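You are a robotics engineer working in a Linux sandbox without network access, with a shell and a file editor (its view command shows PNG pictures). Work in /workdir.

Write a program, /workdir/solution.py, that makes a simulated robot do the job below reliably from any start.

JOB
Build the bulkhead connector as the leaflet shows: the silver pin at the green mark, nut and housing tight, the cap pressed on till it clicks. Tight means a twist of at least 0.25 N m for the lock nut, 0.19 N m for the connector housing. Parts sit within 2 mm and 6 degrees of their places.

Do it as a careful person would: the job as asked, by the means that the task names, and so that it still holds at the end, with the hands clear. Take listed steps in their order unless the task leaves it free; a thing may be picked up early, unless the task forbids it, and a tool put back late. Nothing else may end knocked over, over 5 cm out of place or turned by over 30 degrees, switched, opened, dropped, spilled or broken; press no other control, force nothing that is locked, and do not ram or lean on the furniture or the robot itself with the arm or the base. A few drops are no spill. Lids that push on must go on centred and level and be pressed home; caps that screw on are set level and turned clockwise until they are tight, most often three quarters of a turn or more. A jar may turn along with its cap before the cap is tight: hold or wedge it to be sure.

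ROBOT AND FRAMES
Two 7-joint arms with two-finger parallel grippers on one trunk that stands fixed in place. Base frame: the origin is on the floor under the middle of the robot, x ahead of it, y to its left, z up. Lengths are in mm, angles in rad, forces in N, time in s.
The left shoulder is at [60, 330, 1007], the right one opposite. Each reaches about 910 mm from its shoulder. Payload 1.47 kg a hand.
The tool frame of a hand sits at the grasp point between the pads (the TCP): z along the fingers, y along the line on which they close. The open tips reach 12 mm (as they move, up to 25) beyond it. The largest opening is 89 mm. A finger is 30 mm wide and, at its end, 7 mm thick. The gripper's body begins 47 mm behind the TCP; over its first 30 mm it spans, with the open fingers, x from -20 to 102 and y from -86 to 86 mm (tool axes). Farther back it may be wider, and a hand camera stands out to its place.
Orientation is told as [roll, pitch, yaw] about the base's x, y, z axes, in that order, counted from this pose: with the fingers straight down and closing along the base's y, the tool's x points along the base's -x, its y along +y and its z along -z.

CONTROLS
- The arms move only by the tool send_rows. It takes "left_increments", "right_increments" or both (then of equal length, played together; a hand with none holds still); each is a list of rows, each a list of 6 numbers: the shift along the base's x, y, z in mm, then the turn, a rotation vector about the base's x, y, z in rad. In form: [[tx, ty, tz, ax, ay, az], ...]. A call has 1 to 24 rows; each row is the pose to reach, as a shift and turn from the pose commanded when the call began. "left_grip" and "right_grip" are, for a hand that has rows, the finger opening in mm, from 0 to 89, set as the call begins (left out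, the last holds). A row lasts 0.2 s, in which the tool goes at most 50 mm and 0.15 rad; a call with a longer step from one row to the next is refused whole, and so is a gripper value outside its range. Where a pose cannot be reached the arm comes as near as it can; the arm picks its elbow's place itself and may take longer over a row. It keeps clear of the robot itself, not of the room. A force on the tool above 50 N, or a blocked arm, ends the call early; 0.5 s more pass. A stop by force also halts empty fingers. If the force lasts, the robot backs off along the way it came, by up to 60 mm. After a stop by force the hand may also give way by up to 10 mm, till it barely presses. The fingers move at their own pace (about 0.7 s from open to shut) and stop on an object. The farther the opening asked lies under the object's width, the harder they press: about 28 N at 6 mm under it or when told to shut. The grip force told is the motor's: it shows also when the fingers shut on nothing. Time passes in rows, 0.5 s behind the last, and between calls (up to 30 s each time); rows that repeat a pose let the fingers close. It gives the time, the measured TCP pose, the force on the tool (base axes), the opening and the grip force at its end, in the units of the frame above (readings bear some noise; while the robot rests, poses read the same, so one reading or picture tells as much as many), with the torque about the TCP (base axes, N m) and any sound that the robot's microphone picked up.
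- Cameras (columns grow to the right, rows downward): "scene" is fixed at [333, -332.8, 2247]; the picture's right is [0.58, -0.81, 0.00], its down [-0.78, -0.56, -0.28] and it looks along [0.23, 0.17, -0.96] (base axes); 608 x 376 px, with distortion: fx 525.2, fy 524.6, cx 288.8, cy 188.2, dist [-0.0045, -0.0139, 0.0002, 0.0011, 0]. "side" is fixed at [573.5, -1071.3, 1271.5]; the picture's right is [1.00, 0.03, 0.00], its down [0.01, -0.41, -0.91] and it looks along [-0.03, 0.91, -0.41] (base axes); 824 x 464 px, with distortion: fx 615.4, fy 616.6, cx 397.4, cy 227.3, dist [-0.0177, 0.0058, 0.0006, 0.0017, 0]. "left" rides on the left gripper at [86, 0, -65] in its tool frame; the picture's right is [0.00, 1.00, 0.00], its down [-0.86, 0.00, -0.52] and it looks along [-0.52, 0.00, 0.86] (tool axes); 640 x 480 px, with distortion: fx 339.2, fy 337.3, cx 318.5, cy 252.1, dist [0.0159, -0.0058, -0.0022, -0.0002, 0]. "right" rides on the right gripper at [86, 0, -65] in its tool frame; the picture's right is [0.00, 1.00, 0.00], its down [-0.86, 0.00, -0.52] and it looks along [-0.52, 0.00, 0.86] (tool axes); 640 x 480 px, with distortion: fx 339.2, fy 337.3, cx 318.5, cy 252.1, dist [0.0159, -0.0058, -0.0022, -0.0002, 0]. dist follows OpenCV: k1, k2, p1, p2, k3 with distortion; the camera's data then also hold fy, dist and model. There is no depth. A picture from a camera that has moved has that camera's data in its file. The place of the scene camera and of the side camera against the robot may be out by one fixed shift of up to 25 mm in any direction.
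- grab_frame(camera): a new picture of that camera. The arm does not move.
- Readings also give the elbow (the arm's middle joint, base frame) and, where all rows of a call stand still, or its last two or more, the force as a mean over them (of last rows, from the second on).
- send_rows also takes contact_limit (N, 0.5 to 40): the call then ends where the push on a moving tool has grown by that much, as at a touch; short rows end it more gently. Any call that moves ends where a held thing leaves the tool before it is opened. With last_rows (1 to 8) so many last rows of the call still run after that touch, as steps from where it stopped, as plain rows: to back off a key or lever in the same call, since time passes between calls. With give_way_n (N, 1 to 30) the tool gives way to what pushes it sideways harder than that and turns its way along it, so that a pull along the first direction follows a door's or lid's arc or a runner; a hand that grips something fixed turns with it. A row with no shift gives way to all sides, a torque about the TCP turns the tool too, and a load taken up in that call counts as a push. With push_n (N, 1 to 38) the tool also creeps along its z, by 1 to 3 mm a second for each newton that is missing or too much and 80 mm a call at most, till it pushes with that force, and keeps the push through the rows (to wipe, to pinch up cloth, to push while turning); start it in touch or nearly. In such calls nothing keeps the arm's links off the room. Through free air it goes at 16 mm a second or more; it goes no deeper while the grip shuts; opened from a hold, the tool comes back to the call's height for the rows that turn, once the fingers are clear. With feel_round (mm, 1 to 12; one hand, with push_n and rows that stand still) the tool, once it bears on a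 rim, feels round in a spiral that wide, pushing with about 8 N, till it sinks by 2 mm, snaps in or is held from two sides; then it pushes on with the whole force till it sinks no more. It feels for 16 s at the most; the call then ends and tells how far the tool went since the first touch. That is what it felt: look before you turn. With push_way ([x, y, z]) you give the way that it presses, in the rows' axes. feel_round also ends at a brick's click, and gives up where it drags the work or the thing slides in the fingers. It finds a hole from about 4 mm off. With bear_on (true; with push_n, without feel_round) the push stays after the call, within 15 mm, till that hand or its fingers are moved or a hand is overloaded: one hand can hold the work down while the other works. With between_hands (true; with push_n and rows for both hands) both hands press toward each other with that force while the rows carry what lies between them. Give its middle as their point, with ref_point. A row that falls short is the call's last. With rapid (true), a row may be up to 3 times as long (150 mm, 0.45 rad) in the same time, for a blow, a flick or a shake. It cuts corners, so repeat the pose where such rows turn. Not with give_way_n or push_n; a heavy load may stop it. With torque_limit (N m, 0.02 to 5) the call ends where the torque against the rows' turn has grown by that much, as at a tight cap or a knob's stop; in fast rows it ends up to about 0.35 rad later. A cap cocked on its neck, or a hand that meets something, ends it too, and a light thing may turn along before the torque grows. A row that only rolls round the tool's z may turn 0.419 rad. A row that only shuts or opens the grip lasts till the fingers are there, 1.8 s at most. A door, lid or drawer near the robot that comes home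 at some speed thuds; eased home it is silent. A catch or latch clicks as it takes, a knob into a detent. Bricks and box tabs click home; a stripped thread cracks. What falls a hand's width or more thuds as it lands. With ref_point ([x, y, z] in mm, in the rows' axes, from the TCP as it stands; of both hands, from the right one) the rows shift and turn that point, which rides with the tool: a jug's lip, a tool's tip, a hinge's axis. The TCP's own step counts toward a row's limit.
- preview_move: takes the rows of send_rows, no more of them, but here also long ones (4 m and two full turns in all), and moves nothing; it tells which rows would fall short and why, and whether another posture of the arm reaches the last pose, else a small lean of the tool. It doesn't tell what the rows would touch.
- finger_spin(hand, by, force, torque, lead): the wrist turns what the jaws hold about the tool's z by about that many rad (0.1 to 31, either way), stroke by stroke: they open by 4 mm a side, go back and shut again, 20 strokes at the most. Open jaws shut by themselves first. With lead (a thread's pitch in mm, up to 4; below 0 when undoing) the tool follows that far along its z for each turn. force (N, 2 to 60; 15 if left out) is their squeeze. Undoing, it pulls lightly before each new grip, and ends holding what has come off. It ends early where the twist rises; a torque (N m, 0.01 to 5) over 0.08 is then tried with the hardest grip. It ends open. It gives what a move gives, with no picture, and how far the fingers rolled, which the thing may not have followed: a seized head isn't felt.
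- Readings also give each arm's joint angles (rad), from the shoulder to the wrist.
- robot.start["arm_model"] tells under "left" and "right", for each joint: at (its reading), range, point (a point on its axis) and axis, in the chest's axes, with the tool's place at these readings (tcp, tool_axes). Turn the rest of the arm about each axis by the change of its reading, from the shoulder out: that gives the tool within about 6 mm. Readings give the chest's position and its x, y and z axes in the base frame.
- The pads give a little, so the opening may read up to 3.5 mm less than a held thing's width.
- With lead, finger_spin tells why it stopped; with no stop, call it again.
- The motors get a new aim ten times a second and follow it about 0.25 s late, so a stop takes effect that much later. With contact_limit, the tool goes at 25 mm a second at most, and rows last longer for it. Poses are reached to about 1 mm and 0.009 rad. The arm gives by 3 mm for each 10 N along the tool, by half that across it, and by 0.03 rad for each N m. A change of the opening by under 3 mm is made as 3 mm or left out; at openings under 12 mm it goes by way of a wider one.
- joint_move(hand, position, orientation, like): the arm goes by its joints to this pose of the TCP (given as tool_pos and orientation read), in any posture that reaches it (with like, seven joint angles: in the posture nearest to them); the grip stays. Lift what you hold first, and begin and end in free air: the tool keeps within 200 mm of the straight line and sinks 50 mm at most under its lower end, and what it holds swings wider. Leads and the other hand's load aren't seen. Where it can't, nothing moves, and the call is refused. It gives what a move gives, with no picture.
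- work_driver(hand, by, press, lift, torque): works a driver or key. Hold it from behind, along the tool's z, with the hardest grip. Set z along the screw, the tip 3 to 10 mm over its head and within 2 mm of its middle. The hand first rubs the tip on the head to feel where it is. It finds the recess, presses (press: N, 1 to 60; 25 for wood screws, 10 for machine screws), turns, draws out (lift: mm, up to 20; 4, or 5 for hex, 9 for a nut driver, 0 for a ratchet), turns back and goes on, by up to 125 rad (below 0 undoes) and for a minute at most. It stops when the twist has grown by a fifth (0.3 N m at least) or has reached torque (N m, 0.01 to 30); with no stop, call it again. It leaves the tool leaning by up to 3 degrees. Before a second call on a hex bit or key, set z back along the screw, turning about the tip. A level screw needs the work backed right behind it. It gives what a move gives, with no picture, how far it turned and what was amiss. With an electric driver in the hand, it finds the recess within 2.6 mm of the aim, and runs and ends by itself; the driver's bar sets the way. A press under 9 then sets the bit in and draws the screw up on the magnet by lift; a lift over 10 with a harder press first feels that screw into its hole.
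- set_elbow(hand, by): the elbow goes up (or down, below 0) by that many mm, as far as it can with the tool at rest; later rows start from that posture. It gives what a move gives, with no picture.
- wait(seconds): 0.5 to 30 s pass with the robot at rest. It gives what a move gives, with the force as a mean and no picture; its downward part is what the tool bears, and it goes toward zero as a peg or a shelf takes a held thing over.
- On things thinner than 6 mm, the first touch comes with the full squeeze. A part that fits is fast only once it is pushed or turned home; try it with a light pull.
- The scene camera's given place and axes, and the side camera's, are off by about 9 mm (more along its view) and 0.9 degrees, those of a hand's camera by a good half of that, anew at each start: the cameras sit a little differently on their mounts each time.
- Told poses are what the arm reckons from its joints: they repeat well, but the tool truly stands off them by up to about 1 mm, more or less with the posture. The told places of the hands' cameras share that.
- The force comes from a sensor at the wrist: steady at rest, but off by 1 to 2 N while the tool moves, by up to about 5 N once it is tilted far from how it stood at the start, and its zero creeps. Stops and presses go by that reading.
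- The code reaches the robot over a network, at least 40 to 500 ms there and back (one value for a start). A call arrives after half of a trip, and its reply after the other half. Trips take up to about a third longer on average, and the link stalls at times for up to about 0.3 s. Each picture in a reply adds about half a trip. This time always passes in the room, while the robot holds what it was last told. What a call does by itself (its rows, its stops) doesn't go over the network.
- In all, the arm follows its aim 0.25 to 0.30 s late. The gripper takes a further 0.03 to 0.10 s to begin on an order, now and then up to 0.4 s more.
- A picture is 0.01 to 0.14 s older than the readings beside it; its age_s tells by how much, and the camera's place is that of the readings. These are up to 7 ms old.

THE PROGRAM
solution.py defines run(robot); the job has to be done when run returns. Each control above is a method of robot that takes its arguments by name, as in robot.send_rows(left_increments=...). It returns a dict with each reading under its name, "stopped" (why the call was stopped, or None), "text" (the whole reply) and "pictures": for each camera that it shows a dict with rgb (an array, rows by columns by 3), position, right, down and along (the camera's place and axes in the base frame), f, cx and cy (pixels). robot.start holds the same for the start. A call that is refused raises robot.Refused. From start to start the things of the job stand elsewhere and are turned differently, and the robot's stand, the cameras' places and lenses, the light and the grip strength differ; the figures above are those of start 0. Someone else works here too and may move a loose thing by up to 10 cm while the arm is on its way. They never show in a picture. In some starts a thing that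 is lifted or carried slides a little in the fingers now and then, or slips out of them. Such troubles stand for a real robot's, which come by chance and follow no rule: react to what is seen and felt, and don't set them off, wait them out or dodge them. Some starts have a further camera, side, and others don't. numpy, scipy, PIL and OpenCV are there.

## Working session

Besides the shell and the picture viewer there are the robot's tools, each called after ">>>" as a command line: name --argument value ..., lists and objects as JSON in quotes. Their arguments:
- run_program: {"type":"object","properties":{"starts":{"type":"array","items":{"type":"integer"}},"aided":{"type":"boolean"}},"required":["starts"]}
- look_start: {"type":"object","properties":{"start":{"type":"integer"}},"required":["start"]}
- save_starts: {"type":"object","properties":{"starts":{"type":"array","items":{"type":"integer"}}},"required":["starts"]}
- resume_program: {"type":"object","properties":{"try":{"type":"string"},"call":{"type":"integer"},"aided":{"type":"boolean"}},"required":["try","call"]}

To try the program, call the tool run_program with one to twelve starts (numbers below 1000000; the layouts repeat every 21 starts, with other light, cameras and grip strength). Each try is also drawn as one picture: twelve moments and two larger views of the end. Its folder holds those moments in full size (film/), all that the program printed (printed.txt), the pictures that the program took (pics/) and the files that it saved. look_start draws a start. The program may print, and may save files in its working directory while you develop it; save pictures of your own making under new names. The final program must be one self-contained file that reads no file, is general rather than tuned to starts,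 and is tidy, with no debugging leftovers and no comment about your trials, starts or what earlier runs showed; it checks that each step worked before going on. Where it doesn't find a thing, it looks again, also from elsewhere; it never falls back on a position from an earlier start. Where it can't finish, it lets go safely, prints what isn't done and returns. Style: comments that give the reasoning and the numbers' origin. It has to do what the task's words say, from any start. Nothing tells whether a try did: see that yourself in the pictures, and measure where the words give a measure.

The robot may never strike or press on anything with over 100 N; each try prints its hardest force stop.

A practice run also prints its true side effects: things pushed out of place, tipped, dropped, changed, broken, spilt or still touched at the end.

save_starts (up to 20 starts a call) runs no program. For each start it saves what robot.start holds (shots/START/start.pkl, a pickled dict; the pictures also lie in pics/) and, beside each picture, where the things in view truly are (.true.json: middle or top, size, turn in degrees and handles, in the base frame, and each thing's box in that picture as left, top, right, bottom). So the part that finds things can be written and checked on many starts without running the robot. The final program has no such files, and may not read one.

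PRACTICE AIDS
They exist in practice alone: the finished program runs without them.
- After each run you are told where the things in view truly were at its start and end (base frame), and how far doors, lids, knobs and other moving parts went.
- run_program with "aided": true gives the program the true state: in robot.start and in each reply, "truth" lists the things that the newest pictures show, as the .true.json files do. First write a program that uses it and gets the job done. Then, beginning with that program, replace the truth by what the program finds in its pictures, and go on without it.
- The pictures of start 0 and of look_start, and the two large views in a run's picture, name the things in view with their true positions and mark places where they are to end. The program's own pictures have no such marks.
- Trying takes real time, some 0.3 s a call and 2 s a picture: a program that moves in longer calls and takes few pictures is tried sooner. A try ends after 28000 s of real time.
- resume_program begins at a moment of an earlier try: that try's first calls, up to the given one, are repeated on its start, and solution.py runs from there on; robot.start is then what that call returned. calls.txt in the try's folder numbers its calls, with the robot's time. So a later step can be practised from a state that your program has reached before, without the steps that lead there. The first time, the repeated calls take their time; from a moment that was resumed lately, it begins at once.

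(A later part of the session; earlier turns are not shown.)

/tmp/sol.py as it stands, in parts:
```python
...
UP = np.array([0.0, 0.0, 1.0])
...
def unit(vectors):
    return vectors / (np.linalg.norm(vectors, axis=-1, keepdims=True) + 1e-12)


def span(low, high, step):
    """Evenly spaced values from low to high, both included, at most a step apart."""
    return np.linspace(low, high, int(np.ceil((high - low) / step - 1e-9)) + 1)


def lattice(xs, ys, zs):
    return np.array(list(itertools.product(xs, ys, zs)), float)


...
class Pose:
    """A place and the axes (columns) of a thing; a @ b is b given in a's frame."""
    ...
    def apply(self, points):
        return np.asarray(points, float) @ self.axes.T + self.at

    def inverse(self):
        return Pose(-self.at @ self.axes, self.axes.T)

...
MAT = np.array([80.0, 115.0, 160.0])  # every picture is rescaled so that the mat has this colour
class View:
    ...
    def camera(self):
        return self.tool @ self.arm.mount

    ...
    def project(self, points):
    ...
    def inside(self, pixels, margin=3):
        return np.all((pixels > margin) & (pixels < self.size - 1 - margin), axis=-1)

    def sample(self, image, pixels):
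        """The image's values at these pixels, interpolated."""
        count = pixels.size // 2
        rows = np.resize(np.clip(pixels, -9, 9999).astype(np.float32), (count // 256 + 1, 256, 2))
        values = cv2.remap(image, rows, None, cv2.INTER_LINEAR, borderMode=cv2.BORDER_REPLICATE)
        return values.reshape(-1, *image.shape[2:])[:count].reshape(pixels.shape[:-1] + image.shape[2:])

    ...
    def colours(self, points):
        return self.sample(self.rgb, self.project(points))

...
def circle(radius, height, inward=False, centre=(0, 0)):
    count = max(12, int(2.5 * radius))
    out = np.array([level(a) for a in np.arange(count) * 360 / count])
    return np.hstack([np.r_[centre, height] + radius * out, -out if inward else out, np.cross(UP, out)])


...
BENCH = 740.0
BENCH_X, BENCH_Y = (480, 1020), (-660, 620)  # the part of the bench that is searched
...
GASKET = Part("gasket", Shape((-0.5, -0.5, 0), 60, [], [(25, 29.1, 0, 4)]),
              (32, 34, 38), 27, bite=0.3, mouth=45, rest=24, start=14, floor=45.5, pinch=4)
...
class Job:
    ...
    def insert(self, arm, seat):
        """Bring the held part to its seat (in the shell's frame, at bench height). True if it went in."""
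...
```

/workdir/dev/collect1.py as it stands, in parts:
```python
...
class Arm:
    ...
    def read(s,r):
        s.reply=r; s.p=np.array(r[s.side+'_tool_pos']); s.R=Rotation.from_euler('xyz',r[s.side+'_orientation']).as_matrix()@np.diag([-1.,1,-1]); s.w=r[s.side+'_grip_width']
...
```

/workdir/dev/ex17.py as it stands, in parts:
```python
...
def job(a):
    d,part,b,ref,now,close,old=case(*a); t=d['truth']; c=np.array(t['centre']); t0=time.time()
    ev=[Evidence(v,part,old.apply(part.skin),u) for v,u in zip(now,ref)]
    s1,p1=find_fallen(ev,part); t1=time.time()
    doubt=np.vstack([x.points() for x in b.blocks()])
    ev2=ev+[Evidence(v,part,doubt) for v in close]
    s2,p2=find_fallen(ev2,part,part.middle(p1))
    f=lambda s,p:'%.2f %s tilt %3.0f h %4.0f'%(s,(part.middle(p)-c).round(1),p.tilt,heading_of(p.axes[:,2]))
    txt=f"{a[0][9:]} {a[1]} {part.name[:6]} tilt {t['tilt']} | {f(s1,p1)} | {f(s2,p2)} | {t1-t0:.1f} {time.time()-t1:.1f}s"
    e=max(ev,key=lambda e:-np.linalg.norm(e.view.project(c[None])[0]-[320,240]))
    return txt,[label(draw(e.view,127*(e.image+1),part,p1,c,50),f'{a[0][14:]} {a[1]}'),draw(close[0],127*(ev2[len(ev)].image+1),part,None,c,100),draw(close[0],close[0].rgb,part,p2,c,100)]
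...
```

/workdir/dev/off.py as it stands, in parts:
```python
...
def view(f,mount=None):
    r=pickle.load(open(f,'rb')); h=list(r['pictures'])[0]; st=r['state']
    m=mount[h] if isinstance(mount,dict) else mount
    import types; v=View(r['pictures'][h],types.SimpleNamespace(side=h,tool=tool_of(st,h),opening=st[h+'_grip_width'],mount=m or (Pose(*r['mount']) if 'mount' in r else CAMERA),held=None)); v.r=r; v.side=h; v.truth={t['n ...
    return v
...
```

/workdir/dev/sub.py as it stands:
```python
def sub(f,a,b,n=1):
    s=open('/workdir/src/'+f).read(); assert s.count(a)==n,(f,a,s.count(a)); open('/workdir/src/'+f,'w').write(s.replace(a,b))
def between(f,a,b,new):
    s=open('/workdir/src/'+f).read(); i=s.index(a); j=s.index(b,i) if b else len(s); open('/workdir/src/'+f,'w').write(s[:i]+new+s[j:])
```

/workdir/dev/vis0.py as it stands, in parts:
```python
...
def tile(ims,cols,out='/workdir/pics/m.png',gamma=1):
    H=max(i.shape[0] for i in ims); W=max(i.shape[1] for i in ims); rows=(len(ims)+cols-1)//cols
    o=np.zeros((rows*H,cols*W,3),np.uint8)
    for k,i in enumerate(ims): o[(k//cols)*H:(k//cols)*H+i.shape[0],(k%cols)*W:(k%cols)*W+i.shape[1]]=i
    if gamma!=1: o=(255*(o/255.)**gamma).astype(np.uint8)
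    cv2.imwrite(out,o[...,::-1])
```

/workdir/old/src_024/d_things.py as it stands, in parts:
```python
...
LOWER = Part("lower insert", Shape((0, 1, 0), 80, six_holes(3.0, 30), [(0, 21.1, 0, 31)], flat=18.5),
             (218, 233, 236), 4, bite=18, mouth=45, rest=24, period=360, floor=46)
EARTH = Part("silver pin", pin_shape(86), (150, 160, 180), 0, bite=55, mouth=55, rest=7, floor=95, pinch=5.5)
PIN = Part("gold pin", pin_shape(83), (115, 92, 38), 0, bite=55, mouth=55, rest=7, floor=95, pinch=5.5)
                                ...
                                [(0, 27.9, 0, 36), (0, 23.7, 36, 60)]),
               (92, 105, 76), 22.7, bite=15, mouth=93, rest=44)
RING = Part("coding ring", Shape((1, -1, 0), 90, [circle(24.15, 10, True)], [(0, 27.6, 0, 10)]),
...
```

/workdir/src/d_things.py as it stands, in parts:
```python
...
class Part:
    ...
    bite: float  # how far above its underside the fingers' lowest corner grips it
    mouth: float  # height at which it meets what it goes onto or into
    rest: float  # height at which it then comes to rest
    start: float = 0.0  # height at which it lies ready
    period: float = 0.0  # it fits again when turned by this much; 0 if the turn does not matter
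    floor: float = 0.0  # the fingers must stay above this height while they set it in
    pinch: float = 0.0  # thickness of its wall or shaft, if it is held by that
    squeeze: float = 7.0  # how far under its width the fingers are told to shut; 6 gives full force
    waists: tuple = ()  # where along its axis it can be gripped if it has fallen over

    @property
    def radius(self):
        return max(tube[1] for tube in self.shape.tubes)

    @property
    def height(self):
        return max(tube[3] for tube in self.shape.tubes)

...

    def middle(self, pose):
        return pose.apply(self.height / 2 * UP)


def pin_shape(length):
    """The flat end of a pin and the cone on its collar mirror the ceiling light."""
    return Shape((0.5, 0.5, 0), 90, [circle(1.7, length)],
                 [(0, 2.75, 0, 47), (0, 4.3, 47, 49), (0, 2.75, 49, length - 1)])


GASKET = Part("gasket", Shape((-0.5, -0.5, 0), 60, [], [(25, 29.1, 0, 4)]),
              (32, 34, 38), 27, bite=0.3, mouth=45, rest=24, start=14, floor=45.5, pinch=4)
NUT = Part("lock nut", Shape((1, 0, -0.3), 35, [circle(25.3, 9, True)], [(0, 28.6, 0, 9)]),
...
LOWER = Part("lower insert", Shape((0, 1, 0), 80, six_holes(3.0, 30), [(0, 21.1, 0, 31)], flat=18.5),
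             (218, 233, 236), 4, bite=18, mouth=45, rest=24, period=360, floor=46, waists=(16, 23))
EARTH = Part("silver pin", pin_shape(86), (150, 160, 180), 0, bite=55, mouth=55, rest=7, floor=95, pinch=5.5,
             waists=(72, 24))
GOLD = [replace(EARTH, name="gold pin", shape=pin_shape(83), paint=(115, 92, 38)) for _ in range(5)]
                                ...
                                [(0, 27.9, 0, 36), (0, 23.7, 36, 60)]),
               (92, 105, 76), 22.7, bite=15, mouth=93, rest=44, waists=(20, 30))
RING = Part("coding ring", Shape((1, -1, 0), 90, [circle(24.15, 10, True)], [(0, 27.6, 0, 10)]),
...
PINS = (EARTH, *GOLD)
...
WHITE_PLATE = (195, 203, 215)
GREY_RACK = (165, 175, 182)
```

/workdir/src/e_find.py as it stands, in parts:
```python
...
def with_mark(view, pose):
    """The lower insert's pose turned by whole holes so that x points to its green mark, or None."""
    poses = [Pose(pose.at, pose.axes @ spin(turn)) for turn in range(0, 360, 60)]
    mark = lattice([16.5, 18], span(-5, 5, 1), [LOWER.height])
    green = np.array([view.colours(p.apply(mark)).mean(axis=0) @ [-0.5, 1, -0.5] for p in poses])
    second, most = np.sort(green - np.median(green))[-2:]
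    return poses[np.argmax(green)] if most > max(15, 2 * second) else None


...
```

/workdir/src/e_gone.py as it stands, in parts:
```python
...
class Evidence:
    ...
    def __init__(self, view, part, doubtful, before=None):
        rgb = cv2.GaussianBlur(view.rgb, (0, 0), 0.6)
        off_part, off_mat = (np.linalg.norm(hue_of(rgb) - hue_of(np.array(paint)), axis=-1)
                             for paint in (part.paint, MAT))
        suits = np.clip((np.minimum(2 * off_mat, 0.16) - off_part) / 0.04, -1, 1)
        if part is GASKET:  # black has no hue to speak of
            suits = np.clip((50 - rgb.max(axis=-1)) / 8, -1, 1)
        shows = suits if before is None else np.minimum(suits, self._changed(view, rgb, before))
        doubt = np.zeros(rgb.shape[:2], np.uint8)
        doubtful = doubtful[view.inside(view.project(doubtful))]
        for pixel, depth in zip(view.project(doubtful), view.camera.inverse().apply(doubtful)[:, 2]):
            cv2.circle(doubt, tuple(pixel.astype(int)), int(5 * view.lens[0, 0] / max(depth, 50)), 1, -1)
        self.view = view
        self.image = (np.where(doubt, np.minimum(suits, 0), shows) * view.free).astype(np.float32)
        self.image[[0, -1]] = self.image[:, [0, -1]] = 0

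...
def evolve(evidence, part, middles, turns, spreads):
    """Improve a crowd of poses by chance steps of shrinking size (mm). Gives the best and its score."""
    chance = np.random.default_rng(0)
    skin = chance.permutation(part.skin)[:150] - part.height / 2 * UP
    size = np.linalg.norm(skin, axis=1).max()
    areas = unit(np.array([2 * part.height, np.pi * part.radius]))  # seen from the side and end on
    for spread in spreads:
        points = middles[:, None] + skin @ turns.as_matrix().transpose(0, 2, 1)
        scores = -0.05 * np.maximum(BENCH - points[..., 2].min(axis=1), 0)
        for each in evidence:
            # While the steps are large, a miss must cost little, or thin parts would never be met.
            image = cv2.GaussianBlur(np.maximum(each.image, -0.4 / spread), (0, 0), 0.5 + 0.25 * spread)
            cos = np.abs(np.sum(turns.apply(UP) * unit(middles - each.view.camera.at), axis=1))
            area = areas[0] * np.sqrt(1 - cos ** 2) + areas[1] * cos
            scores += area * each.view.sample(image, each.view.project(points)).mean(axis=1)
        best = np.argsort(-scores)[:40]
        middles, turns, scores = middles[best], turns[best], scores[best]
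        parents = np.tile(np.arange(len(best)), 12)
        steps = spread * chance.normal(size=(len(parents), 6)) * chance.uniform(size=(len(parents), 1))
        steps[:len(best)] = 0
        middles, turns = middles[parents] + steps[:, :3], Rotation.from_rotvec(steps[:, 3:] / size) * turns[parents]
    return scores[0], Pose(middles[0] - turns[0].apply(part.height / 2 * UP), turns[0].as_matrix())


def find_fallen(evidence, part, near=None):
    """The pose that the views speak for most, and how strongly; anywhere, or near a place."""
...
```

```bash
cd /workdir && grep -h "press gasket" runs/02[5-8]*/log.txt | awk '{print $NF}' | sort -n | tr '\n' ' '; echo; grep -h "inspect" runs/02[5-8]*/log.txt | grep -v look | cut -c1-130 | sort | awk '{print}' | head -70
```

```text
-5.7 -4.0 -3.6 -3.6 -2.5 -2.5 -2.3 -2.1 -2.1 -1.6 -1.6 -1.4 -1.1 -1.0 -0.7 -0.7 -0.7 -0.4 -0.4 -0.4 -0.3 -0.2 -0.2 -0.2 -0.1 0.0 0.1 0.2 
  inspect cap want 89 [ 0.1  0.2 89. ] yaw 0.0 tilt 0.8 [1.0] err [-0.3 -0.5  0.5] dyaw 0.0 truetilt 0
  inspect cap want 89 [ 0.2  0.1 89.2] yaw 0.0 tilt 0.3 [1.0] err [-0.3  0.2 -0.1] dyaw 0.0 truetilt 0
  inspect cap want 89 [ 0.3 -0.5 89.3] yaw 0.0 tilt 1.0 [0.99] err [ 0.5 -0.5  0.8] dyaw 0.0 truetilt 0
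  inspect cap want 89 [ 0.5  0.1 89.4] yaw -0.0 tilt 0.7 [1.0] err [-0.   0.2  0.9] dyaw 0.0 truetilt 0
  inspect cap want 89 [ 0.5  0.1 89.5] yaw 0.0 tilt 0.6 [0.99] err [0.9 0.2 0.4] dyaw 0.0 truetilt 0
  inspect cap want 89 [ 0.8 -0.2 89.7] yaw 0.0 tilt 1.4 [1.0] err [-0.6  0.4  0.1] dyaw 0.0 truetilt 0
  inspect coding ring want 74 [ 0.1  0.2 74.4] yaw 0.0 tilt 1.4 [0.75] err [-0.5 -0.8  0.4] dyaw 0.0 truetilt 0
  inspect coding ring want 74 [ 0.2  0.2 75.2] yaw 0.0 tilt 1.7 [0.74] err [ 0.1  0.5 -0.7] dyaw 0.0 truetilt 0
  inspect coding ring want 74 [ 0.4 -0.2 74.7] yaw -0.0 tilt 1.1 [0.82] err [ 0.4 -0.5  0.7] dyaw 0.0 truetilt 0
  inspect coding ring want 74 [ 0.6  0.6 75.9] yaw -0.0 tilt 0.8 [0.74] err [ 0.9 -0.3  1.2] dyaw 0.0 truetilt 0
  inspect coding ring want 74 [-0.   0.3 75.5] yaw -0.0 tilt 0.4 [0.76] err [-0.2 -0.4  0.7] dyaw 0.0 truetilt 0
  inspect coding ring want 74 [-0.4 -0.4 76.2] yaw -0.0 tilt 0.5 [0.84] err [ 0.  -0.5  2.2] dyaw 0.0 truetilt 0
  inspect housing want 38 [ 1.2  0.2 38.2] yaw 0.0 tilt 0.7 [0.7] err [ 1.3  0.3 -0.6] dyaw 0.0 truetilt 0
  inspect housing want 38 [ 1.2 -1.4 38.5] yaw 0.0 tilt 1.8 [0.64] err [ 0.3 -0.7 -0.4] dyaw 0.0 truetilt 0
  inspect housing want 38 [-0.5  0.  37.7] yaw 0.0 tilt 1.3 [0.62] err [-1.6  0.2 -1.3] dyaw 0.0 truetilt 0
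  inspect housing want 44 [ 0.6 -0.7 44.9] yaw 0.0 tilt 0.8 [0.62] err [ 0.2 -0.2  0.9] dyaw 0.0 truetilt 0
  inspect housing want 44 [ 0.6 -1.2 44.2] yaw 0.0 tilt 1.1 [0.64] err [-0.2 -1.3  0.2] dyaw 0.0 truetilt 0
  inspect housing want 44 [ 0.7 -0.3 44.5] yaw 0.0 tilt 0.6 [0.65] err [-0.2 -0.3 -0.1] dyaw 0.0 truetilt 0
  inspect housing want 44 [ 1.   1.  44.7] yaw -0.0 tilt 1.2 [0.62] err [1.1 2.  0.7] dyaw 0.0 truetilt 0
  inspect housing want 44 [ 1.4 -0.3 44.9] yaw 0.0 tilt 0.9 [0.72] err [ 1.3 -0.1  0.3] dyaw 0.0 truetilt 0
  inspect housing want 44 [-0.1 -0.2 44.5] yaw 0.0 tilt 1.2 [0.57] err [-1.6 -0.5 -0.5] dyaw 0.0 truetilt 0
  inspect lock nut want 28 [ 0.2 -0.  28.4] yaw 0.0 tilt 1.4 [0.63] err [0.  0.6 1. ] dyaw 0.0 truetilt 0
  inspect lock nut want 28 [ 0.3  0.1 27.9] yaw -0.0 tilt 1.9 [0.67] err [-0.2 -0.2 -0.5] dyaw 0.0 truetilt 0
  inspect lock nut want 28 [ 0.3 -0.1 31.1] yaw 0.0 tilt 1.9 [0.47] err [-0.1 -0.1  2.8] dyaw 0.0 truetilt 0
  inspect lock nut want 28 [-0.   0.2 27. ] yaw 0.0 tilt 2.9 [0.63] err [ 0.2  0.4 -1. ] dyaw 0.0 truetilt 0
  inspect lock nut want 36 [ 0.1 -0.  35.7] yaw -0.0 tilt 0.3 [0.85] err [-0.2  1.2  0.2] dyaw 0.0 truetilt 0
  inspect lock nut want 36 [ 0.2  0.  35.7] yaw -0.0 tilt 1.5 [0.78] err [0.3 1.2 0.2] dyaw 0.0 truetilt 0
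  inspect lock nut want 36 [ 0.2  0.1 35.6] yaw 0.0 tilt 1.2 [0.88] err [-0.2  1.3  0.1] dyaw 0.0 truetilt 0
  inspect lock nut want 36 [ 0.2  0.1 35.8] yaw -0.0 tilt 1.1 [0.78] err [ 0.3  0.8 -0.1] dyaw 0.0 truetilt 0
  inspect lock nut want 36 [ 0.3  0.1 35.3] yaw -0.0 tilt 1.2 [0.76] err [ 0.1  0.  -0.2] dyaw 0.0 truetilt 0
  inspect lock nut want 36 [ 0.3  0.1 35.9] yaw -0.0 tilt 0.9 [0.82] err [0.6 0.1 0.3] dyaw 0.0 truetilt 0
  inspect lock nut want 36 [ 0.3  0.2 36.1] yaw 0.0 tilt 1.2 [0.8] err [-0.1 -0.1  0.6] dyaw 0.0 truetilt 0
  inspect lock nut want 36 [ 0.3 -0.1 35.7] yaw 0.0 tilt 0.8 [0.81] err [ 0.8 -0.8  0.2] dyaw 0.0 truetilt 0
  inspect lock nut want 36 [ 0.3 -0.1 36. ] yaw -0.0 tilt 1.0 [0.82] err [ 0.7  0.6 -0.9] dyaw 0.0 truetilt 0
  inspect lower insert want 24 [-0.2  0.1 24.5] yaw -89.1 tilt 1.6 [1.0] err [-1.2  0.1  0.9] dyaw -0.3 truetilt 0
  inspect lower insert want 24 [-0.3  0.1 24.7] yaw -90.8 tilt 1.4 [0.95] err [-1.5  0.   0.5] dyaw 0.4 truetilt 0
  inspect lower insert want 24 [-0.3 -0.2 25. ] yaw -89.1 tilt 0.7 [0.93] err [-0.6 -0.6  0.9] dyaw -0.2 truetilt 0
  inspect lower insert want 24 [-0.4  0.  24.6] yaw -90.5 tilt 1.5 [0.96] err [-0.3  0.1  1.1] dyaw -0.1 truetilt 0
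  inspect lower insert want 24 [-0.4 -0.6 24.5] yaw -90.7 tilt 1.4 [0.94] err [ 0.9 -0.1  0.9] dyaw 0.5 truetilt 0
  inspect lower insert want 24 [-0.5  0.3 24.7] yaw -89.3 tilt 1.3 [0.95] err [-0.  -0.6  1.2] dyaw -0.5 truetilt 0
  inspect seal disc want 55 [ 0.  -0.1 55.7] yaw -89.2 tilt 3.7 [0.59] err [ 0.8 -0.7  0.2] dyaw -0.5 truetilt 0
  inspect seal disc want 55 [ 0.1  0.3 55.2] yaw -87.9 tilt 3.8 [0.64] err [-0.  -0.1 -0.3] dyaw 1.0 truetilt 0
  inspect seal disc want 55 [ 0.3 -0.6 56. ] yaw -91.0 tilt 3.2 [0.66] err [ 0.2 -0.3  0.2] dyaw -0.6 truetilt 0
  inspect seal disc want 55 [-0.  -0.2 55.5] yaw -89.2 tilt 3.8 [0.59] err [ 0.2  0.5 -0.7] dyaw 2.0 truetilt 0
  inspect seal disc want 55 [-0.1  0.1 55.5] yaw -89.9 tilt 3.9 [0.63] err [-0.4  1.5  0. ] dyaw 0.7 truetilt 0
  inspect seal disc want 55 [-0.3  0.3 55.4] yaw -90.4 tilt 4.8 [0.66] err [ 0.4  0.7 -1.9] dyaw -0.1 truetilt 0
  inspect seal disc want 55 [-0.3  0.4 56.2] yaw -90.9 tilt 3.7 [0.57] err [ 0.7  0.7 -1.1] dyaw 0.4 truetilt 0
  inspect seal disc want 55 [-0.5  0.7 55.5] yaw -91.9 tilt 4.5 [0.59] err [ 0.7  0.9 -1.8] dyaw 0.4 truetilt 0
  inspect seal disc want 55 [-0.7  0.3 55.8] yaw -91.9 tilt 5.0 [0.63] err [ 0.1  0.7 -1.5] dyaw 0.4 truetilt 0
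  inspect upper insert want 64 [ 0.2 -0.5 64.5] yaw -91.0 tilt 1.6 [0.81] err [-0.3  0.   0.2] dyaw 0.3 truetilt 0
  inspect upper insert want 64 [ 0.3 -0.1 64.6] yaw -90.9 tilt 0.8 [0.81] err [0.3 1.2 0.6] dyaw 0.6 truetilt 0
  inspect upper insert want 64 [-0.3  0.8 64.8] yaw -90.4 tilt 1.9 [0.81] err [-0.7  0.5 -0.3] dyaw 0.8 truetilt 0
  inspect upper insert want 64 [-0.6  0.1 64.2] yaw -89.0 tilt 1.4 [0.79] err [-0.6  0.3  0.2] dyaw 0.4 truetilt 0
  inspect upper insert want 64 [-0.7 -0.  64.7] yaw -88.9 tilt 1.6 [0.82] err [0.  0.3 0.7] dyaw 0.2 truetilt 0
  inspect upper insert want 64 [-0.9  0.2 64.4] yaw -89.1 tilt 1.7 [0.8] err [-0.7  0.1 -0.4] dyaw -0.2 truetilt 0
```

```bash
cd /workdir && cp -r src old/src_030 && python - <<'E'
import sys; sys.path.insert(0,'dev')
from sub import *
# things
sub('d_things.py',"    waists: tuple = ()  # where along its axis it can be gripped if it has fallen over\n","")
sub('d_things.py',", floor=46, waists=(16, 23))",", floor=46)")
sub('d_things.py',""", floor=95, pinch=5.5,
             waists=(72, 24))""",", floor=95, pinch=5.5)")
sub('d_things.py',", rest=44, waists=(20, 30))",", rest=44)")
sub('d_things.py','''    def middle(self, pose):
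        return pose.apply(self.height / 2 * UP)
''','''    def middle(self, pose):
        return pose.apply(self.height / 2 * UP)

    def bottom(self, pose):
        return pose.apply(self.cloud)[:, 2].min()

    def top(self, pose):
        return pose.apply(self.cloud)[:, 2].max()

    def upended(self, pose):
        return pose @ Pose(self.height * UP, np.diag([1.0, -1.0, -1.0]))
''')
# finder
sub('e_gone.py','''    areas = unit(np.array([2 * part.height, np.pi * part.radius]))  # seen from the side and end on
''','')
sub('e_gone.py','''            cos = np.abs(np.sum(turns.apply(UP) * unit(middles - each.view.camera.at), axis=1))
            area = areas[0] * np.sqrt(1 - cos ** 2) + areas[1] * cos
            scores += area * each.view.sample(image, each.view.project(points)).mean(axis=1)
''','''            # Seen end on, a pin would fit into any speck.
            aslant = np.linalg.norm(np.cross(turns.apply(UP), unit(middles - each.view.camera.at)), axis=1)
            weight = np.minimum(aslant + 2 * part.radius / part.height, 1)
            scores += weight * each.view.sample(image, each.view.project(points)).mean(axis=1)
''')
sub('e_gone.py',"suits = np.clip((50 - rgb.max(axis=-1)) / 8, -1, 1)","suits = np.clip((70 - rgb.max(axis=-1)) / 12, -1, 1)")
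E
python dev/ex17.py
```

```text
start0 0 gold p tilt 88 | 0.84 [0.2 0.8 0.9] tilt  87 h  -59 | 2.60 [ 1.2 -2.5  2.2] tilt  93 h  122 | 0.9 0.9s
start0 1 lower  tilt 90 | 0.98 [ 1.2 -1.   1.1] tilt  90 h -120 | 3.85 [ 0.6 -0.8  1. ] tilt  90 h -120 | 0.7 0.9s
start0 2 silver tilt 116 | 0.67 [ 2.  -2.3  0.4] tilt  70 h  -66 | 1.45 [  3.6 -10.9   3.5] tilt 120 h  112 | 0.8 1.0s
start0 5 gasket tilt 25 | 2.32 [ 0.3 -1.6 -1.8] tilt  22 h  110 | 4.01 [-0.2 -1.7 -1.9] tilt 158 h  -68 | 0.9 1.0s
start0 6 gold p tilt 88 | 1.79 [ 0.1 -0.1  1.1] tilt  90 h   -4 | 3.66 [ 0.2 -0.3  1.2] tilt  89 h   -4 | 0.8 0.9s
start1 5 gasket tilt 5 | 1.60 [-0.3 -1.4 -0.5] tilt 171 h   43 | 3.25 [-0.5 -1.  -1.1] tilt  10 h -140 | 0.7 0.9s
start1 8 gold p tilt 116 | 1.51 [-0.  -0.5  0.6] tilt  64 h  172 | 2.46 [-0.1 -0.6  0.4] tilt 116 h   -9 | 0.6 0.9s
start12 1 lower  tilt 90 | 2.65 [1.8 0.2 1.1] tilt  90 h   86 | 5.54 [ 1.4 -0.2  1.1] tilt  90 h   84 | 0.7 0.9s
start12 3 housin tilt 32 | 1.82 [-13.2   3.6  -8.4] tilt 111 h  166 | 2.95 [-5.7 -0.3 -0.5] tilt  45 h   -3 | 0.7 1.0s
start12 6 gold p tilt 98 | 1.83 [ 0.7  0.2 -3. ] tilt  82 h  -65 | 2.63 [-0.  -0.5 -3.3] tilt 100 h  115 | 0.8 1.0s
start4 0 gold p tilt 56 | 0.87 [0.6 0.7 1.3] tilt 125 h -124 | 0.73 [0.5 0.9 1.8] tilt  54 h   56 | 0.6 1.0s
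start4 1 lower  tilt 90 | 2.77 [ 0.6 -0.4  0.5] tilt  88 h  -37 | 5.65 [ 0.6 -0.6  0.1] tilt  89 h  -35 | 0.7 1.0s
start4 2 silver tilt 0 | -0.12 [ 374.4 -162.3  -50.2] tilt  76 h    8 | -0.01 [ 385.5 -157.8  -46.6] tilt  74 h   19 | 0.6 1.0s
start4 5 gasket tilt 37 | 2.13 [ 0.4 -2.4 -2.3] tilt 146 h  -85 | 3.54 [ 0.2 -2.5 -2.2] tilt 145 h  -87 | 0.6 1.0s
start4 8 gold p tilt 74 | 1.61 [0.3 3.8 1.7] tilt  89 h   92 | 2.39 [-0.2  1.8  0. ] tilt  72 h   90 | 0.6 1.0s
start8 1 lower  tilt 90 | 0.96 [-3.  -2.2  5.3] tilt 121 h   36 | 3.86 [-7.  -1.9  4.8] tilt 118 h   24 | 0.6 1.0s
start8 2 silver tilt 88 | 1.68 [2.3 0.2 0.9] tilt  87 h  -32 | 3.36 [1.2 0.3 1.2] tilt  89 h  -33 | 0.7 1.0s
start8 6 gold p tilt 98 | 1.63 [ 0.4 -0.2  0.9] tilt  97 h   50 | 3.03 [0.4 0.2 0.3] tilt  98 h   49 | 0.6 0.9s
```

```bash
cd /workdir && python - <<'E'
import sys; sys.path.insert(0,'dev')
from sub import *
sub('e_gone.py',"weight = np.minimum(aslant + 2 * part.radius / part.height, 1)","weight = np.minimum(aslant + 0.3, 1) if part in PINS else 1")
sub('e_gone.py',"    return scores[0], Pose(middles[0]","    return scores[0], Pose(middles[0]")
s=open('src/e_gone.py').read()
s+='''

def right_way_up(evidence, part, pose):
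    """Of a pose and its reverse, the one that has the green mark, the collar or the wide end in place."""
    def cue(pose):
        if part is LOWER:
            face = pose.apply(circle(17, part.height)[:, :3])
            return max(np.sort(each.view.colours(face) @ GREENNESS)[-3] for each in evidence)
        _, radius, low, _ = max(part.shape.tubes, key=lambda tube: tube[1])
        rings = pose.apply([circle(radius, low + z)[:, :3] for z in span(-3, 5, 1)])
        shown = sum(each.view.sample(each.image, each.view.project(rings)) for each in evidence)
        return shown.mean(axis=1).max() + 2 * pose.axes[2, 2]

    return max(pose, part.upended(pose), key=cue)
'''
open('src/e_gone.py','w').write(s)
sub('e_find.py',"view.colours(p.apply(mark)).mean(axis=0) @ [-0.5, 1, -0.5]","view.colours(p.apply(mark)).mean(axis=0) @ GREENNESS")
sub('d_things.py',"GREY_RACK = (165, 175, 182)\n","GREY_RACK = (165, 175, 182)\nGREENNESS = (-0.5, 1, -0.5)\n")
s=open('dev/ex17.py').read()
s=s.replace("s2,p2=find_fallen(ev2,part,part.middle(p1))","s2,p2=find_fallen(ev2,part,part.middle(p1)); p2=right_way_up(ev2,part,p2)")
open('dev/ex17.py','w').write(s)
E
python dev/ex17.py
```

```text
start0 0 gold p tilt 88 | 0.70 [ 1.7 -1.6  0.5] tilt  93 h  122 | 2.58 [ 1.3 -2.5  2. ] tilt  88 h  -58 | 1.0 1.0s
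start0 1 lower  tilt 90 | 0.98 [ 1.2 -1.   1.1] tilt  90 h -120 | 3.85 [ 0.6 -0.8  1. ] tilt  90 h -120 | 0.8 0.9s
start0 2 silver tilt 116 | 0.72 [ 3.6 -8.9  6.8] tilt 116 h  110 | 1.69 [ 3.3 -8.   8.5] tilt  51 h  -67 | 0.7 1.0s
start0 5 gasket tilt 25 | 2.32 [ 0.3 -1.6 -1.8] tilt  22 h  110 | 4.01 [-0.2 -1.7 -1.9] tilt  22 h  112 | 1.0 1.0s
start0 6 gold p tilt 88 | 1.89 [ 0.6 -0.2  1.2] tilt  90 h   -4 | 3.68 [ 0.3 -0.3  1.2] tilt  89 h   -4 | 0.7 1.0s
start1 5 gasket tilt 5 | 1.60 [-0.3 -1.4 -0.5] tilt 171 h   43 | 3.25 [-0.5 -1.  -1.1] tilt  10 h -140 | 0.7 1.0s
start1 8 gold p tilt 116 | 1.47 [-2.1 -0.2  1.6] tilt 117 h   -8 | 2.62 [-0.6 -0.6  0.7] tilt 117 h   -9 | 0.8 0.9s
start12 1 lower  tilt 90 | 2.65 [1.8 0.2 1.1] tilt  90 h   86 | 5.54 [ 1.4 -0.2  1.1] tilt  90 h   84 | 0.9 1.3s
start12 3 housin tilt 32 | 1.82 [-13.2   3.6  -8.4] tilt 111 h  166 | 2.92 [ -1.  -2. -10.] tilt  73 h  172 | 0.9 1.3s
start12 6 gold p tilt 98 | 1.97 [ 0.   1.5 -3.5] tilt  81 h  -65 | 2.60 [-0.9  1.9 -3.4] tilt 101 h  116 | 0.7 1.0s
start4 0 gold p tilt 56 | 0.98 [0.7 0.8 1.4] tilt 125 h -124 | 0.77 [0.5 0.9 1.8] tilt  54 h   56 | 0.8 1.3s
start4 1 lower  tilt 90 | 2.77 [ 0.6 -0.4  0.5] tilt  88 h  -37 | 5.65 [ 0.6 -0.6  0.1] tilt  91 h  145 | 0.9 1.3s
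start4 2 silver tilt 0 | 0.79 [  0.9  -0.1 -10.9] tilt 179 h   86 | 0.81 [  0.4  -0.7 -11.3] tilt   1 h -122 | 1.1 1.4s
start4 5 gasket tilt 37 | 2.13 [ 0.4 -2.4 -2.3] tilt 146 h  -85 | 3.54 [ 0.2 -2.5 -2.2] tilt  35 h   93 | 1.1 1.4s
start4 8 gold p tilt 74 | 1.74 [0.3 3.8 2.5] tilt  97 h   93 | 2.40 [0.3 8.5 6.1] tilt  58 h   87 | 1.2 1.4s
start8 1 lower  tilt 90 | 0.96 [-3.  -2.2  5.3] tilt 121 h   36 | 3.86 [-7.  -1.9  4.8] tilt 118 h   24 | 1.1 1.3s
start8 2 silver tilt 88 | 1.64 [2.3 0.  0.9] tilt  93 h  148 | 3.33 [1.2 0.2 1.3] tilt  89 h  -33 | 1.1 1.4s
start8 6 gold p tilt 98 | 1.66 [ 0.4 -0.3  0.5] tilt  99 h   49 | 3.12 [0.6 0.3 0.4] tilt  98 h   50 | 1.2 1.4s
```

View /workdir/pics/m.png

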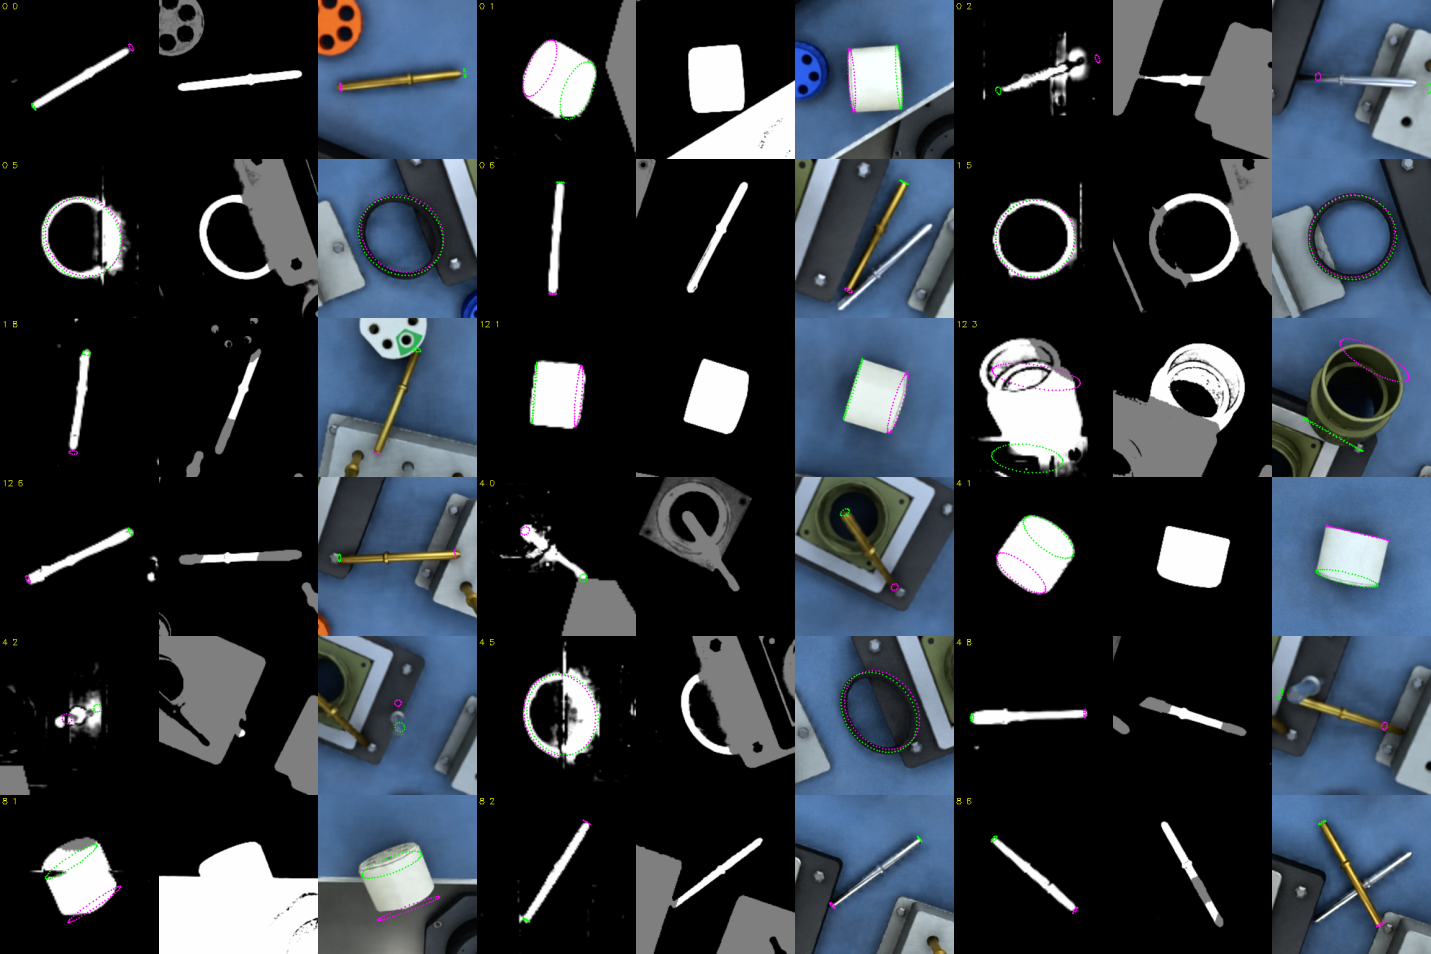

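```bash
cd /workdir && cat > src/e_gone.py <<'E'


# ---------------------------------------------------------------------------------------------
# Finding a part that has fallen, however it has come to lie
# ---------------------------------------------------------------------------------------------

def hue_of(colours):
    return colours / (np.sum(colours, axis=-1, keepdims=True) + 1.0)


class Evidence:
    """What a view tells about a part: for each pixel 1 if it seems to show there, -1 if not, else 0.

    It shows where the colour suits it and, given an earlier view from the same place, has changed.
    Around the doubtful points other things may have that colour or explain the change."""

    def __init__(self, view, part, doubtful, before=None):
        rgb = cv2.GaussianBlur(view.rgb, (0, 0), 0.6)
        off_part, off_mat = (np.linalg.norm(hue_of(rgb) - hue_of(np.array(paint)), axis=-1)
                             for paint in (part.paint, MAT))
        suits = np.clip((np.minimum(2 * off_mat, 0.16) - off_part) / 0.04, -1, 1)
        if part is GASKET:  # black has no hue to speak of
            suits = np.clip((70 - rgb.max(axis=-1)) / 12, -1, 1)
        shows = suits if before is None else np.minimum(suits, self._changed(view, rgb, before))
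        doubt = np.zeros(rgb.shape[:2], np.uint8)
        doubtful = doubtful[view.inside(view.project(doubtful))]
        for pixel, depth in zip(view.project(doubtful), view.camera.inverse().apply(doubtful)[:, 2]):
            cv2.circle(doubt, tuple(pixel.astype(int)), int(5 * view.lens[0, 0] / max(depth, 50)), 1, -1)
        self.view = view
        self.inside = (np.where(doubt, np.minimum(suits, 0), shows) * view.free).astype(np.float32)
        self.inside[[0, -1]] = self.inside[:, [0, -1]] = 0
        steep = np.linalg.norm(np.dstack(np.gradient(np.log(rgb + 30), axis=(0, 1))), axis=-1)
        self.edges = np.tanh(steep / 0.2) * np.maximum(cv2.dilate(self.inside, np.ones((5, 5))), 0)

    @staticmethod
    def _changed(view, rgb, before):
        corners = view.camera.at * [1, 1, 0] + lattice([-150, 150], [-150, 150], [BENCH + 10])
        warp = cv2.getPerspectiveTransform(*(v.project(corners).astype(np.float32) for v in (before, view)))
        old = cv2.warpPerspective(cv2.GaussianBlur(before.rgb, (0, 0), 0.6), warp, tuple(view.size))
        near = np.ones((3, 3))  # the two pictures agree to a pixel
        ratio = np.maximum((rgb + 20) / (cv2.dilate(old, near) + 20), (cv2.erode(old, near) + 20) / (rgb + 20))
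        return np.clip((ratio.max(axis=-1) - 1.15) / 0.07, -1, 1)

    def read(self, image, points, blur=0.5):
        return self.view.sample(cv2.GaussianBlur(image, (0, 0), blur), self.view.project(points))


def find_fallen(evidence, part, near=None):
    """The pose that the views speak for most, and how strongly; anywhere, or near a place.

    A crowd of chance poses is improved by chance steps of shrinking size, keeping the best."""
    chance = np.random.default_rng(0)
    rims = np.vstack([circle(outer, z)[:, :3] for _, outer, *ends in part.shape.tubes for z in ends])
    skin, rims = (chance.permutation(points)[:120] - part.height / 2 * UP for points in (part.skin, rims))
    places = (lattice(span(*BENCH_X, 5), span(*BENCH_Y, 5), BENCH + span(3, 63, 10)) if near is None
              else near + lattice(*[span(-45, 45, 3)] * 3))
    places = places[np.argsort(-sum(each.read(np.maximum(each.inside, 0), places) for each in evidence))[:300]]
    turns = Rotation.from_quat(chance.normal(size=(4000, 4)))
    middles = chance.choice(places, 4000) - turns.apply(chance.choice(skin, 4000))
    for spread in np.geomspace(10, 0.4, 30):
        walls, edges = (middles[:, None] + points @ turns.as_matrix().transpose(0, 2, 1) for points in (skin, rims))
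        scores = -0.05 * np.maximum(BENCH - walls[..., 2].min(axis=1), 0)
        for each in evidence:
            # While the steps are large, a miss must cost little, or thin parts would never be met.
            score = each.read(np.maximum(each.inside, -0.4 / spread), walls, 0.5 + spread / 4).mean(axis=1)
            score += W * each.read(each.edges, edges, 0.5 + spread / 2).mean(axis=1)
            if part in PINS:  # seen end on, it would fit into any speck
                score *= np.linalg.norm(np.cross(turns.apply(UP), unit(middles - each.view.camera.at)), axis=1)
            scores += score
        parents = np.tile(np.argsort(-scores)[:40], 12)
        steps = spread * chance.normal(size=(len(parents), 6)) * chance.uniform(size=(len(parents), 1))
        steps[:40] = 0
        middles = middles[parents] + steps[:, :3]
        turns = Rotation.from_rotvec(steps[:, 3:] / np.hypot(part.radius, part.height / 2)) * turns[parents]
    return scores.max(), Pose(middles[0] - turns[0].apply(part.height / 2 * UP), turns[0].as_matrix())


def right_way_up(evidence, part, pose):
    """Of a pose and its reverse, the one that has the green mark, the collar or the wide end in place."""
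    def cue(pose):
        if part is LOWER:
            face = pose.apply(circle(17, part.height)[:, :3])
            return max(np.sort(each.view.colours(face) @ GREENNESS)[-3] for each in evidence)
        _, radius, low, _ = max(part.shape.tubes, key=lambda tube: tube[1])
        rings = pose.apply([circle(radius, low + z)[:, :3] for z in span(-3, 5, 1)])
        return sum(each.read(each.inside, rings) for each in evidence).mean(axis=1).max() + 2 * pose.axes[2, 2]

    return max(pose, part.upended(pose), key=cue)
W=float(__import__('os').environ.get('W',1))
E
sed -i 's/e\.image/e.inside/; s/\]\.image/].inside/' dev/ex17.py; for w in 1 2; do W=$w python dev/ex17.py; done
```

```text
start0 0 gold p tilt 88 | 1.91 [  8.6 -13.    1.6] tilt  86 h  -58 | 6.49 [-0.1 -0.7  0.8] tilt  88 h  -58 | 1.0 1.5s
start0 1 lower  tilt 90 | 1.99 [ 1.4 -0.7  1.1] tilt  90 h -119 | 6.75 [ 0.3 -0.8  0.1] tilt  90 h -120 | 1.0 1.6s
start0 2 silver tilt 116 | 1.97 [  9.1 -19.    7.8] tilt  99 h  112 | 3.35 [-3.5 11.2 -1.3] tilt  86 h  -74 | 1.0 1.5s
start0 5 gasket tilt 25 | 4.44 [ 0.6 -1.1 -2.2] tilt  22 h  106 | 7.25 [ 0.1 -0.9 -1.5] tilt  24 h  107 | 1.3 1.7s
start0 6 gold p tilt 88 | 4.27 [ 0.5 -0.4  1.5] tilt  90 h   -3 | 8.25 [ 0.5 -0.3  0.9] tilt  90 h   -4 | 1.2 1.5s
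start1 5 gasket tilt 5 | 3.82 [-0.3 -1.  -0.3] tilt   7 h -125 | 6.34 [-0.2 -1.1 -0.4] tilt   9 h -136 | 1.3 1.7s
start1 8 gold p tilt 116 | 3.47 [ 0.8 -0.6  0.3] tilt  65 h  171 | 6.33 [ 0.5 -0.7 -0.1] tilt 116 h   -9 | 1.1 1.5s
start12 1 lower  tilt 90 | 4.57 [1.7 0.3 1.1] tilt  90 h  -96 | 9.15 [ 1.2 -0.   0.9] tilt  90 h   84 | 1.1 1.7s
start12 3 housin tilt 32 | 2.93 [-10.7  -0.1  -8.6] tilt  90 h  -23 | 5.76 [-2.   0.1 -0.5] tilt  39 h   -2 | 1.4 1.8s
start12 6 gold p tilt 98 | 3.94 [ 0.6  0.6 -2.5] tilt  97 h  116 | 6.45 [-0.1  0.5 -1.6] tilt  98 h  116 | 0.9 1.6s
start4 0 gold p tilt 56 | 2.14 [0.6 1.  0.6] tilt  57 h   56 | 1.55 [3.9 6.8 4.1] tilt  62 h   57 | 1.0 1.5s
start4 1 lower  tilt 90 | 4.70 [ 0.3 -0.5  0.9] tilt  87 h  -34 | 9.58 [ 0.5 -0.4 -0.4] tilt  91 h  146 | 1.3 1.5s
start4 2 silver tilt 0 | 1.42 [321.5 -94.2  26.1] tilt  57 h   35 | 2.67 [391.1 -98.   17.3] tilt  34 h   16 | 1.2 1.5s
start4 5 gasket tilt 37 | 4.07 [ 0.5 -1.6 -0.7] tilt  38 h   92 | 6.52 [ 0.4 -1.2 -0.5] tilt  39 h   91 | 1.4 1.7s
start4 8 gold p tilt 74 | 3.21 [-0.3 25.3  1.3] tilt 108 h  -90 | 5.34 [-0.1 14.4  5.9] tilt  68 h   90 | 0.9 1.5s
start8 1 lower  tilt 90 | 1.64 [-4.4 -2.2  5.4] tilt 116 h   30 | 6.28 [-0.6  0.7  0.9] tilt  89 h -157 | 1.1 1.4s
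start8 2 silver tilt 88 | 3.84 [1.5 0.7 0.6] tilt  93 h  148 | 7.38 [0.8 0.5 0.9] tilt  87 h  -32 | 0.9 1.5s
start8 6 gold p tilt 98 | 3.94 [0.9 0.4 0.2] tilt  98 h   49 | 7.60 [0.6 0.5 0.1] tilt  98 h   49 | 1.0 1.6s
start0 0 gold p tilt 88 | 3.48 [ 11.6 -17.8   1. ] tilt  88 h  -58 | 10.40 [-0.  -0.5  0.5] tilt  88 h  -59 | 1.3 1.6s
start0 1 lower  tilt 90 | 3.05 [ 1.4 -0.9  1. ] tilt  90 h -118 | 9.64 [ 0.3 -0.7  0.3] tilt  90 h -119 | 1.3 1.7s
start0 2 silver tilt 116 | 3.45 [  9.1 -21.5   4.9] tilt 104 h  112 | 6.22 [-3.6 11.3 -0.2] tilt  88 h  -74 | 1.3 1.6s
start0 5 gasket tilt 25 | 6.53 [ 0.7 -0.6 -1.3] tilt  24 h  101 | 10.57 [ 0.1 -1.1 -2.6] tilt  22 h  109 | 1.5 1.8s
start0 6 gold p tilt 88 | 6.66 [ 0.5 -0.2  1.1] tilt  90 h   -4 | 12.84 [ 0.3 -0.2  0.9] tilt  90 h   -4 | 1.1 1.7s
start1 5 gasket tilt 5 | 6.09 [-0.1 -0.8  0. ] tilt   6 h -106 | 9.50 [-0.1 -1.1 -0.3] tilt   7 h -125 | 1.4 1.9s
start1 8 gold p tilt 116 | 5.68 [ 1.3 -0.9 -0.1] tilt 116 h   -8 | 10.10 [ 0.7 -0.9 -0. ] tilt 116 h   -8 | 1.2 1.7s
start12 1 lower  tilt 90 | 6.53 [1.9 0.3 0.9] tilt  89 h  -96 | 12.88 [ 1.3 -0.   1.1] tilt  90 h   84 | 1.1 1.7s
start12 3 housin tilt 32 | 4.12 [-11.9   0.4  -7.6] tilt 163 h  108 | 8.37 [-2.2  0.1 -0.7] tilt  39 h   -1 | 1.4 1.9s
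start12 6 gold p tilt 98 | 6.01 [ 0.6  0.7 -2. ] tilt  98 h  116 | 10.36 [-0.3  0.4 -2.1] tilt  97 h  115 | 1.1 1.6s
start4 0 gold p tilt 56 | 3.08 [ 1.3  3.6 -1.8] tilt  91 h   67 | 3.30 [0.1 0.9 0.7] tilt  56 h   56 | 1.1 1.6s
start4 1 lower  tilt 90 | 6.68 [ 0.3 -0.5  0.6] tilt  94 h  146 | 13.55 [ 0.4 -0.5 -0.2] tilt  91 h  146 | 1.1 1.7s
start4 2 silver tilt 0 | 2.99 [318.6 -93.7  26.3] tilt  57 h   34 | 5.30 [339.4 -93.9  -2.5] tilt  39 h   10 | 1.1 1.6s
start4 5 gasket tilt 37 | 6.11 [ 0.6 -1.2 -0.3] tilt  39 h   92 | 9.75 [ 0.4 -0.4  0.1] tilt  41 h   91 | 1.3 1.9s
start4 8 gold p tilt 74 | 5.27 [-0.9 28.4 -4.9] tilt 105 h  -90 | 8.82 [-0.2 14.6  5.6] tilt  68 h   90 | 1.1 1.6s
start8 1 lower  tilt 90 | 2.36 [-5.  -1.9  4.4] tilt 116 h   30 | 8.82 [-0.8  0.8  0.4] tilt  89 h -156 | 1.2 1.7s
start8 2 silver tilt 88 | 5.97 [1.2 0.7 0.4] tilt  92 h  147 | 11.57 [0.5 0.7 1. ] tilt  88 h  -34 | 1.2 1.8s
start8 6 gold p tilt 98 | 6.16 [ 0.6 -0.1  0.4] tilt  82 h -131 | 12.10 [0.6 0.5 0. ] tilt  98 h   49 | 1.1 1.7s
```

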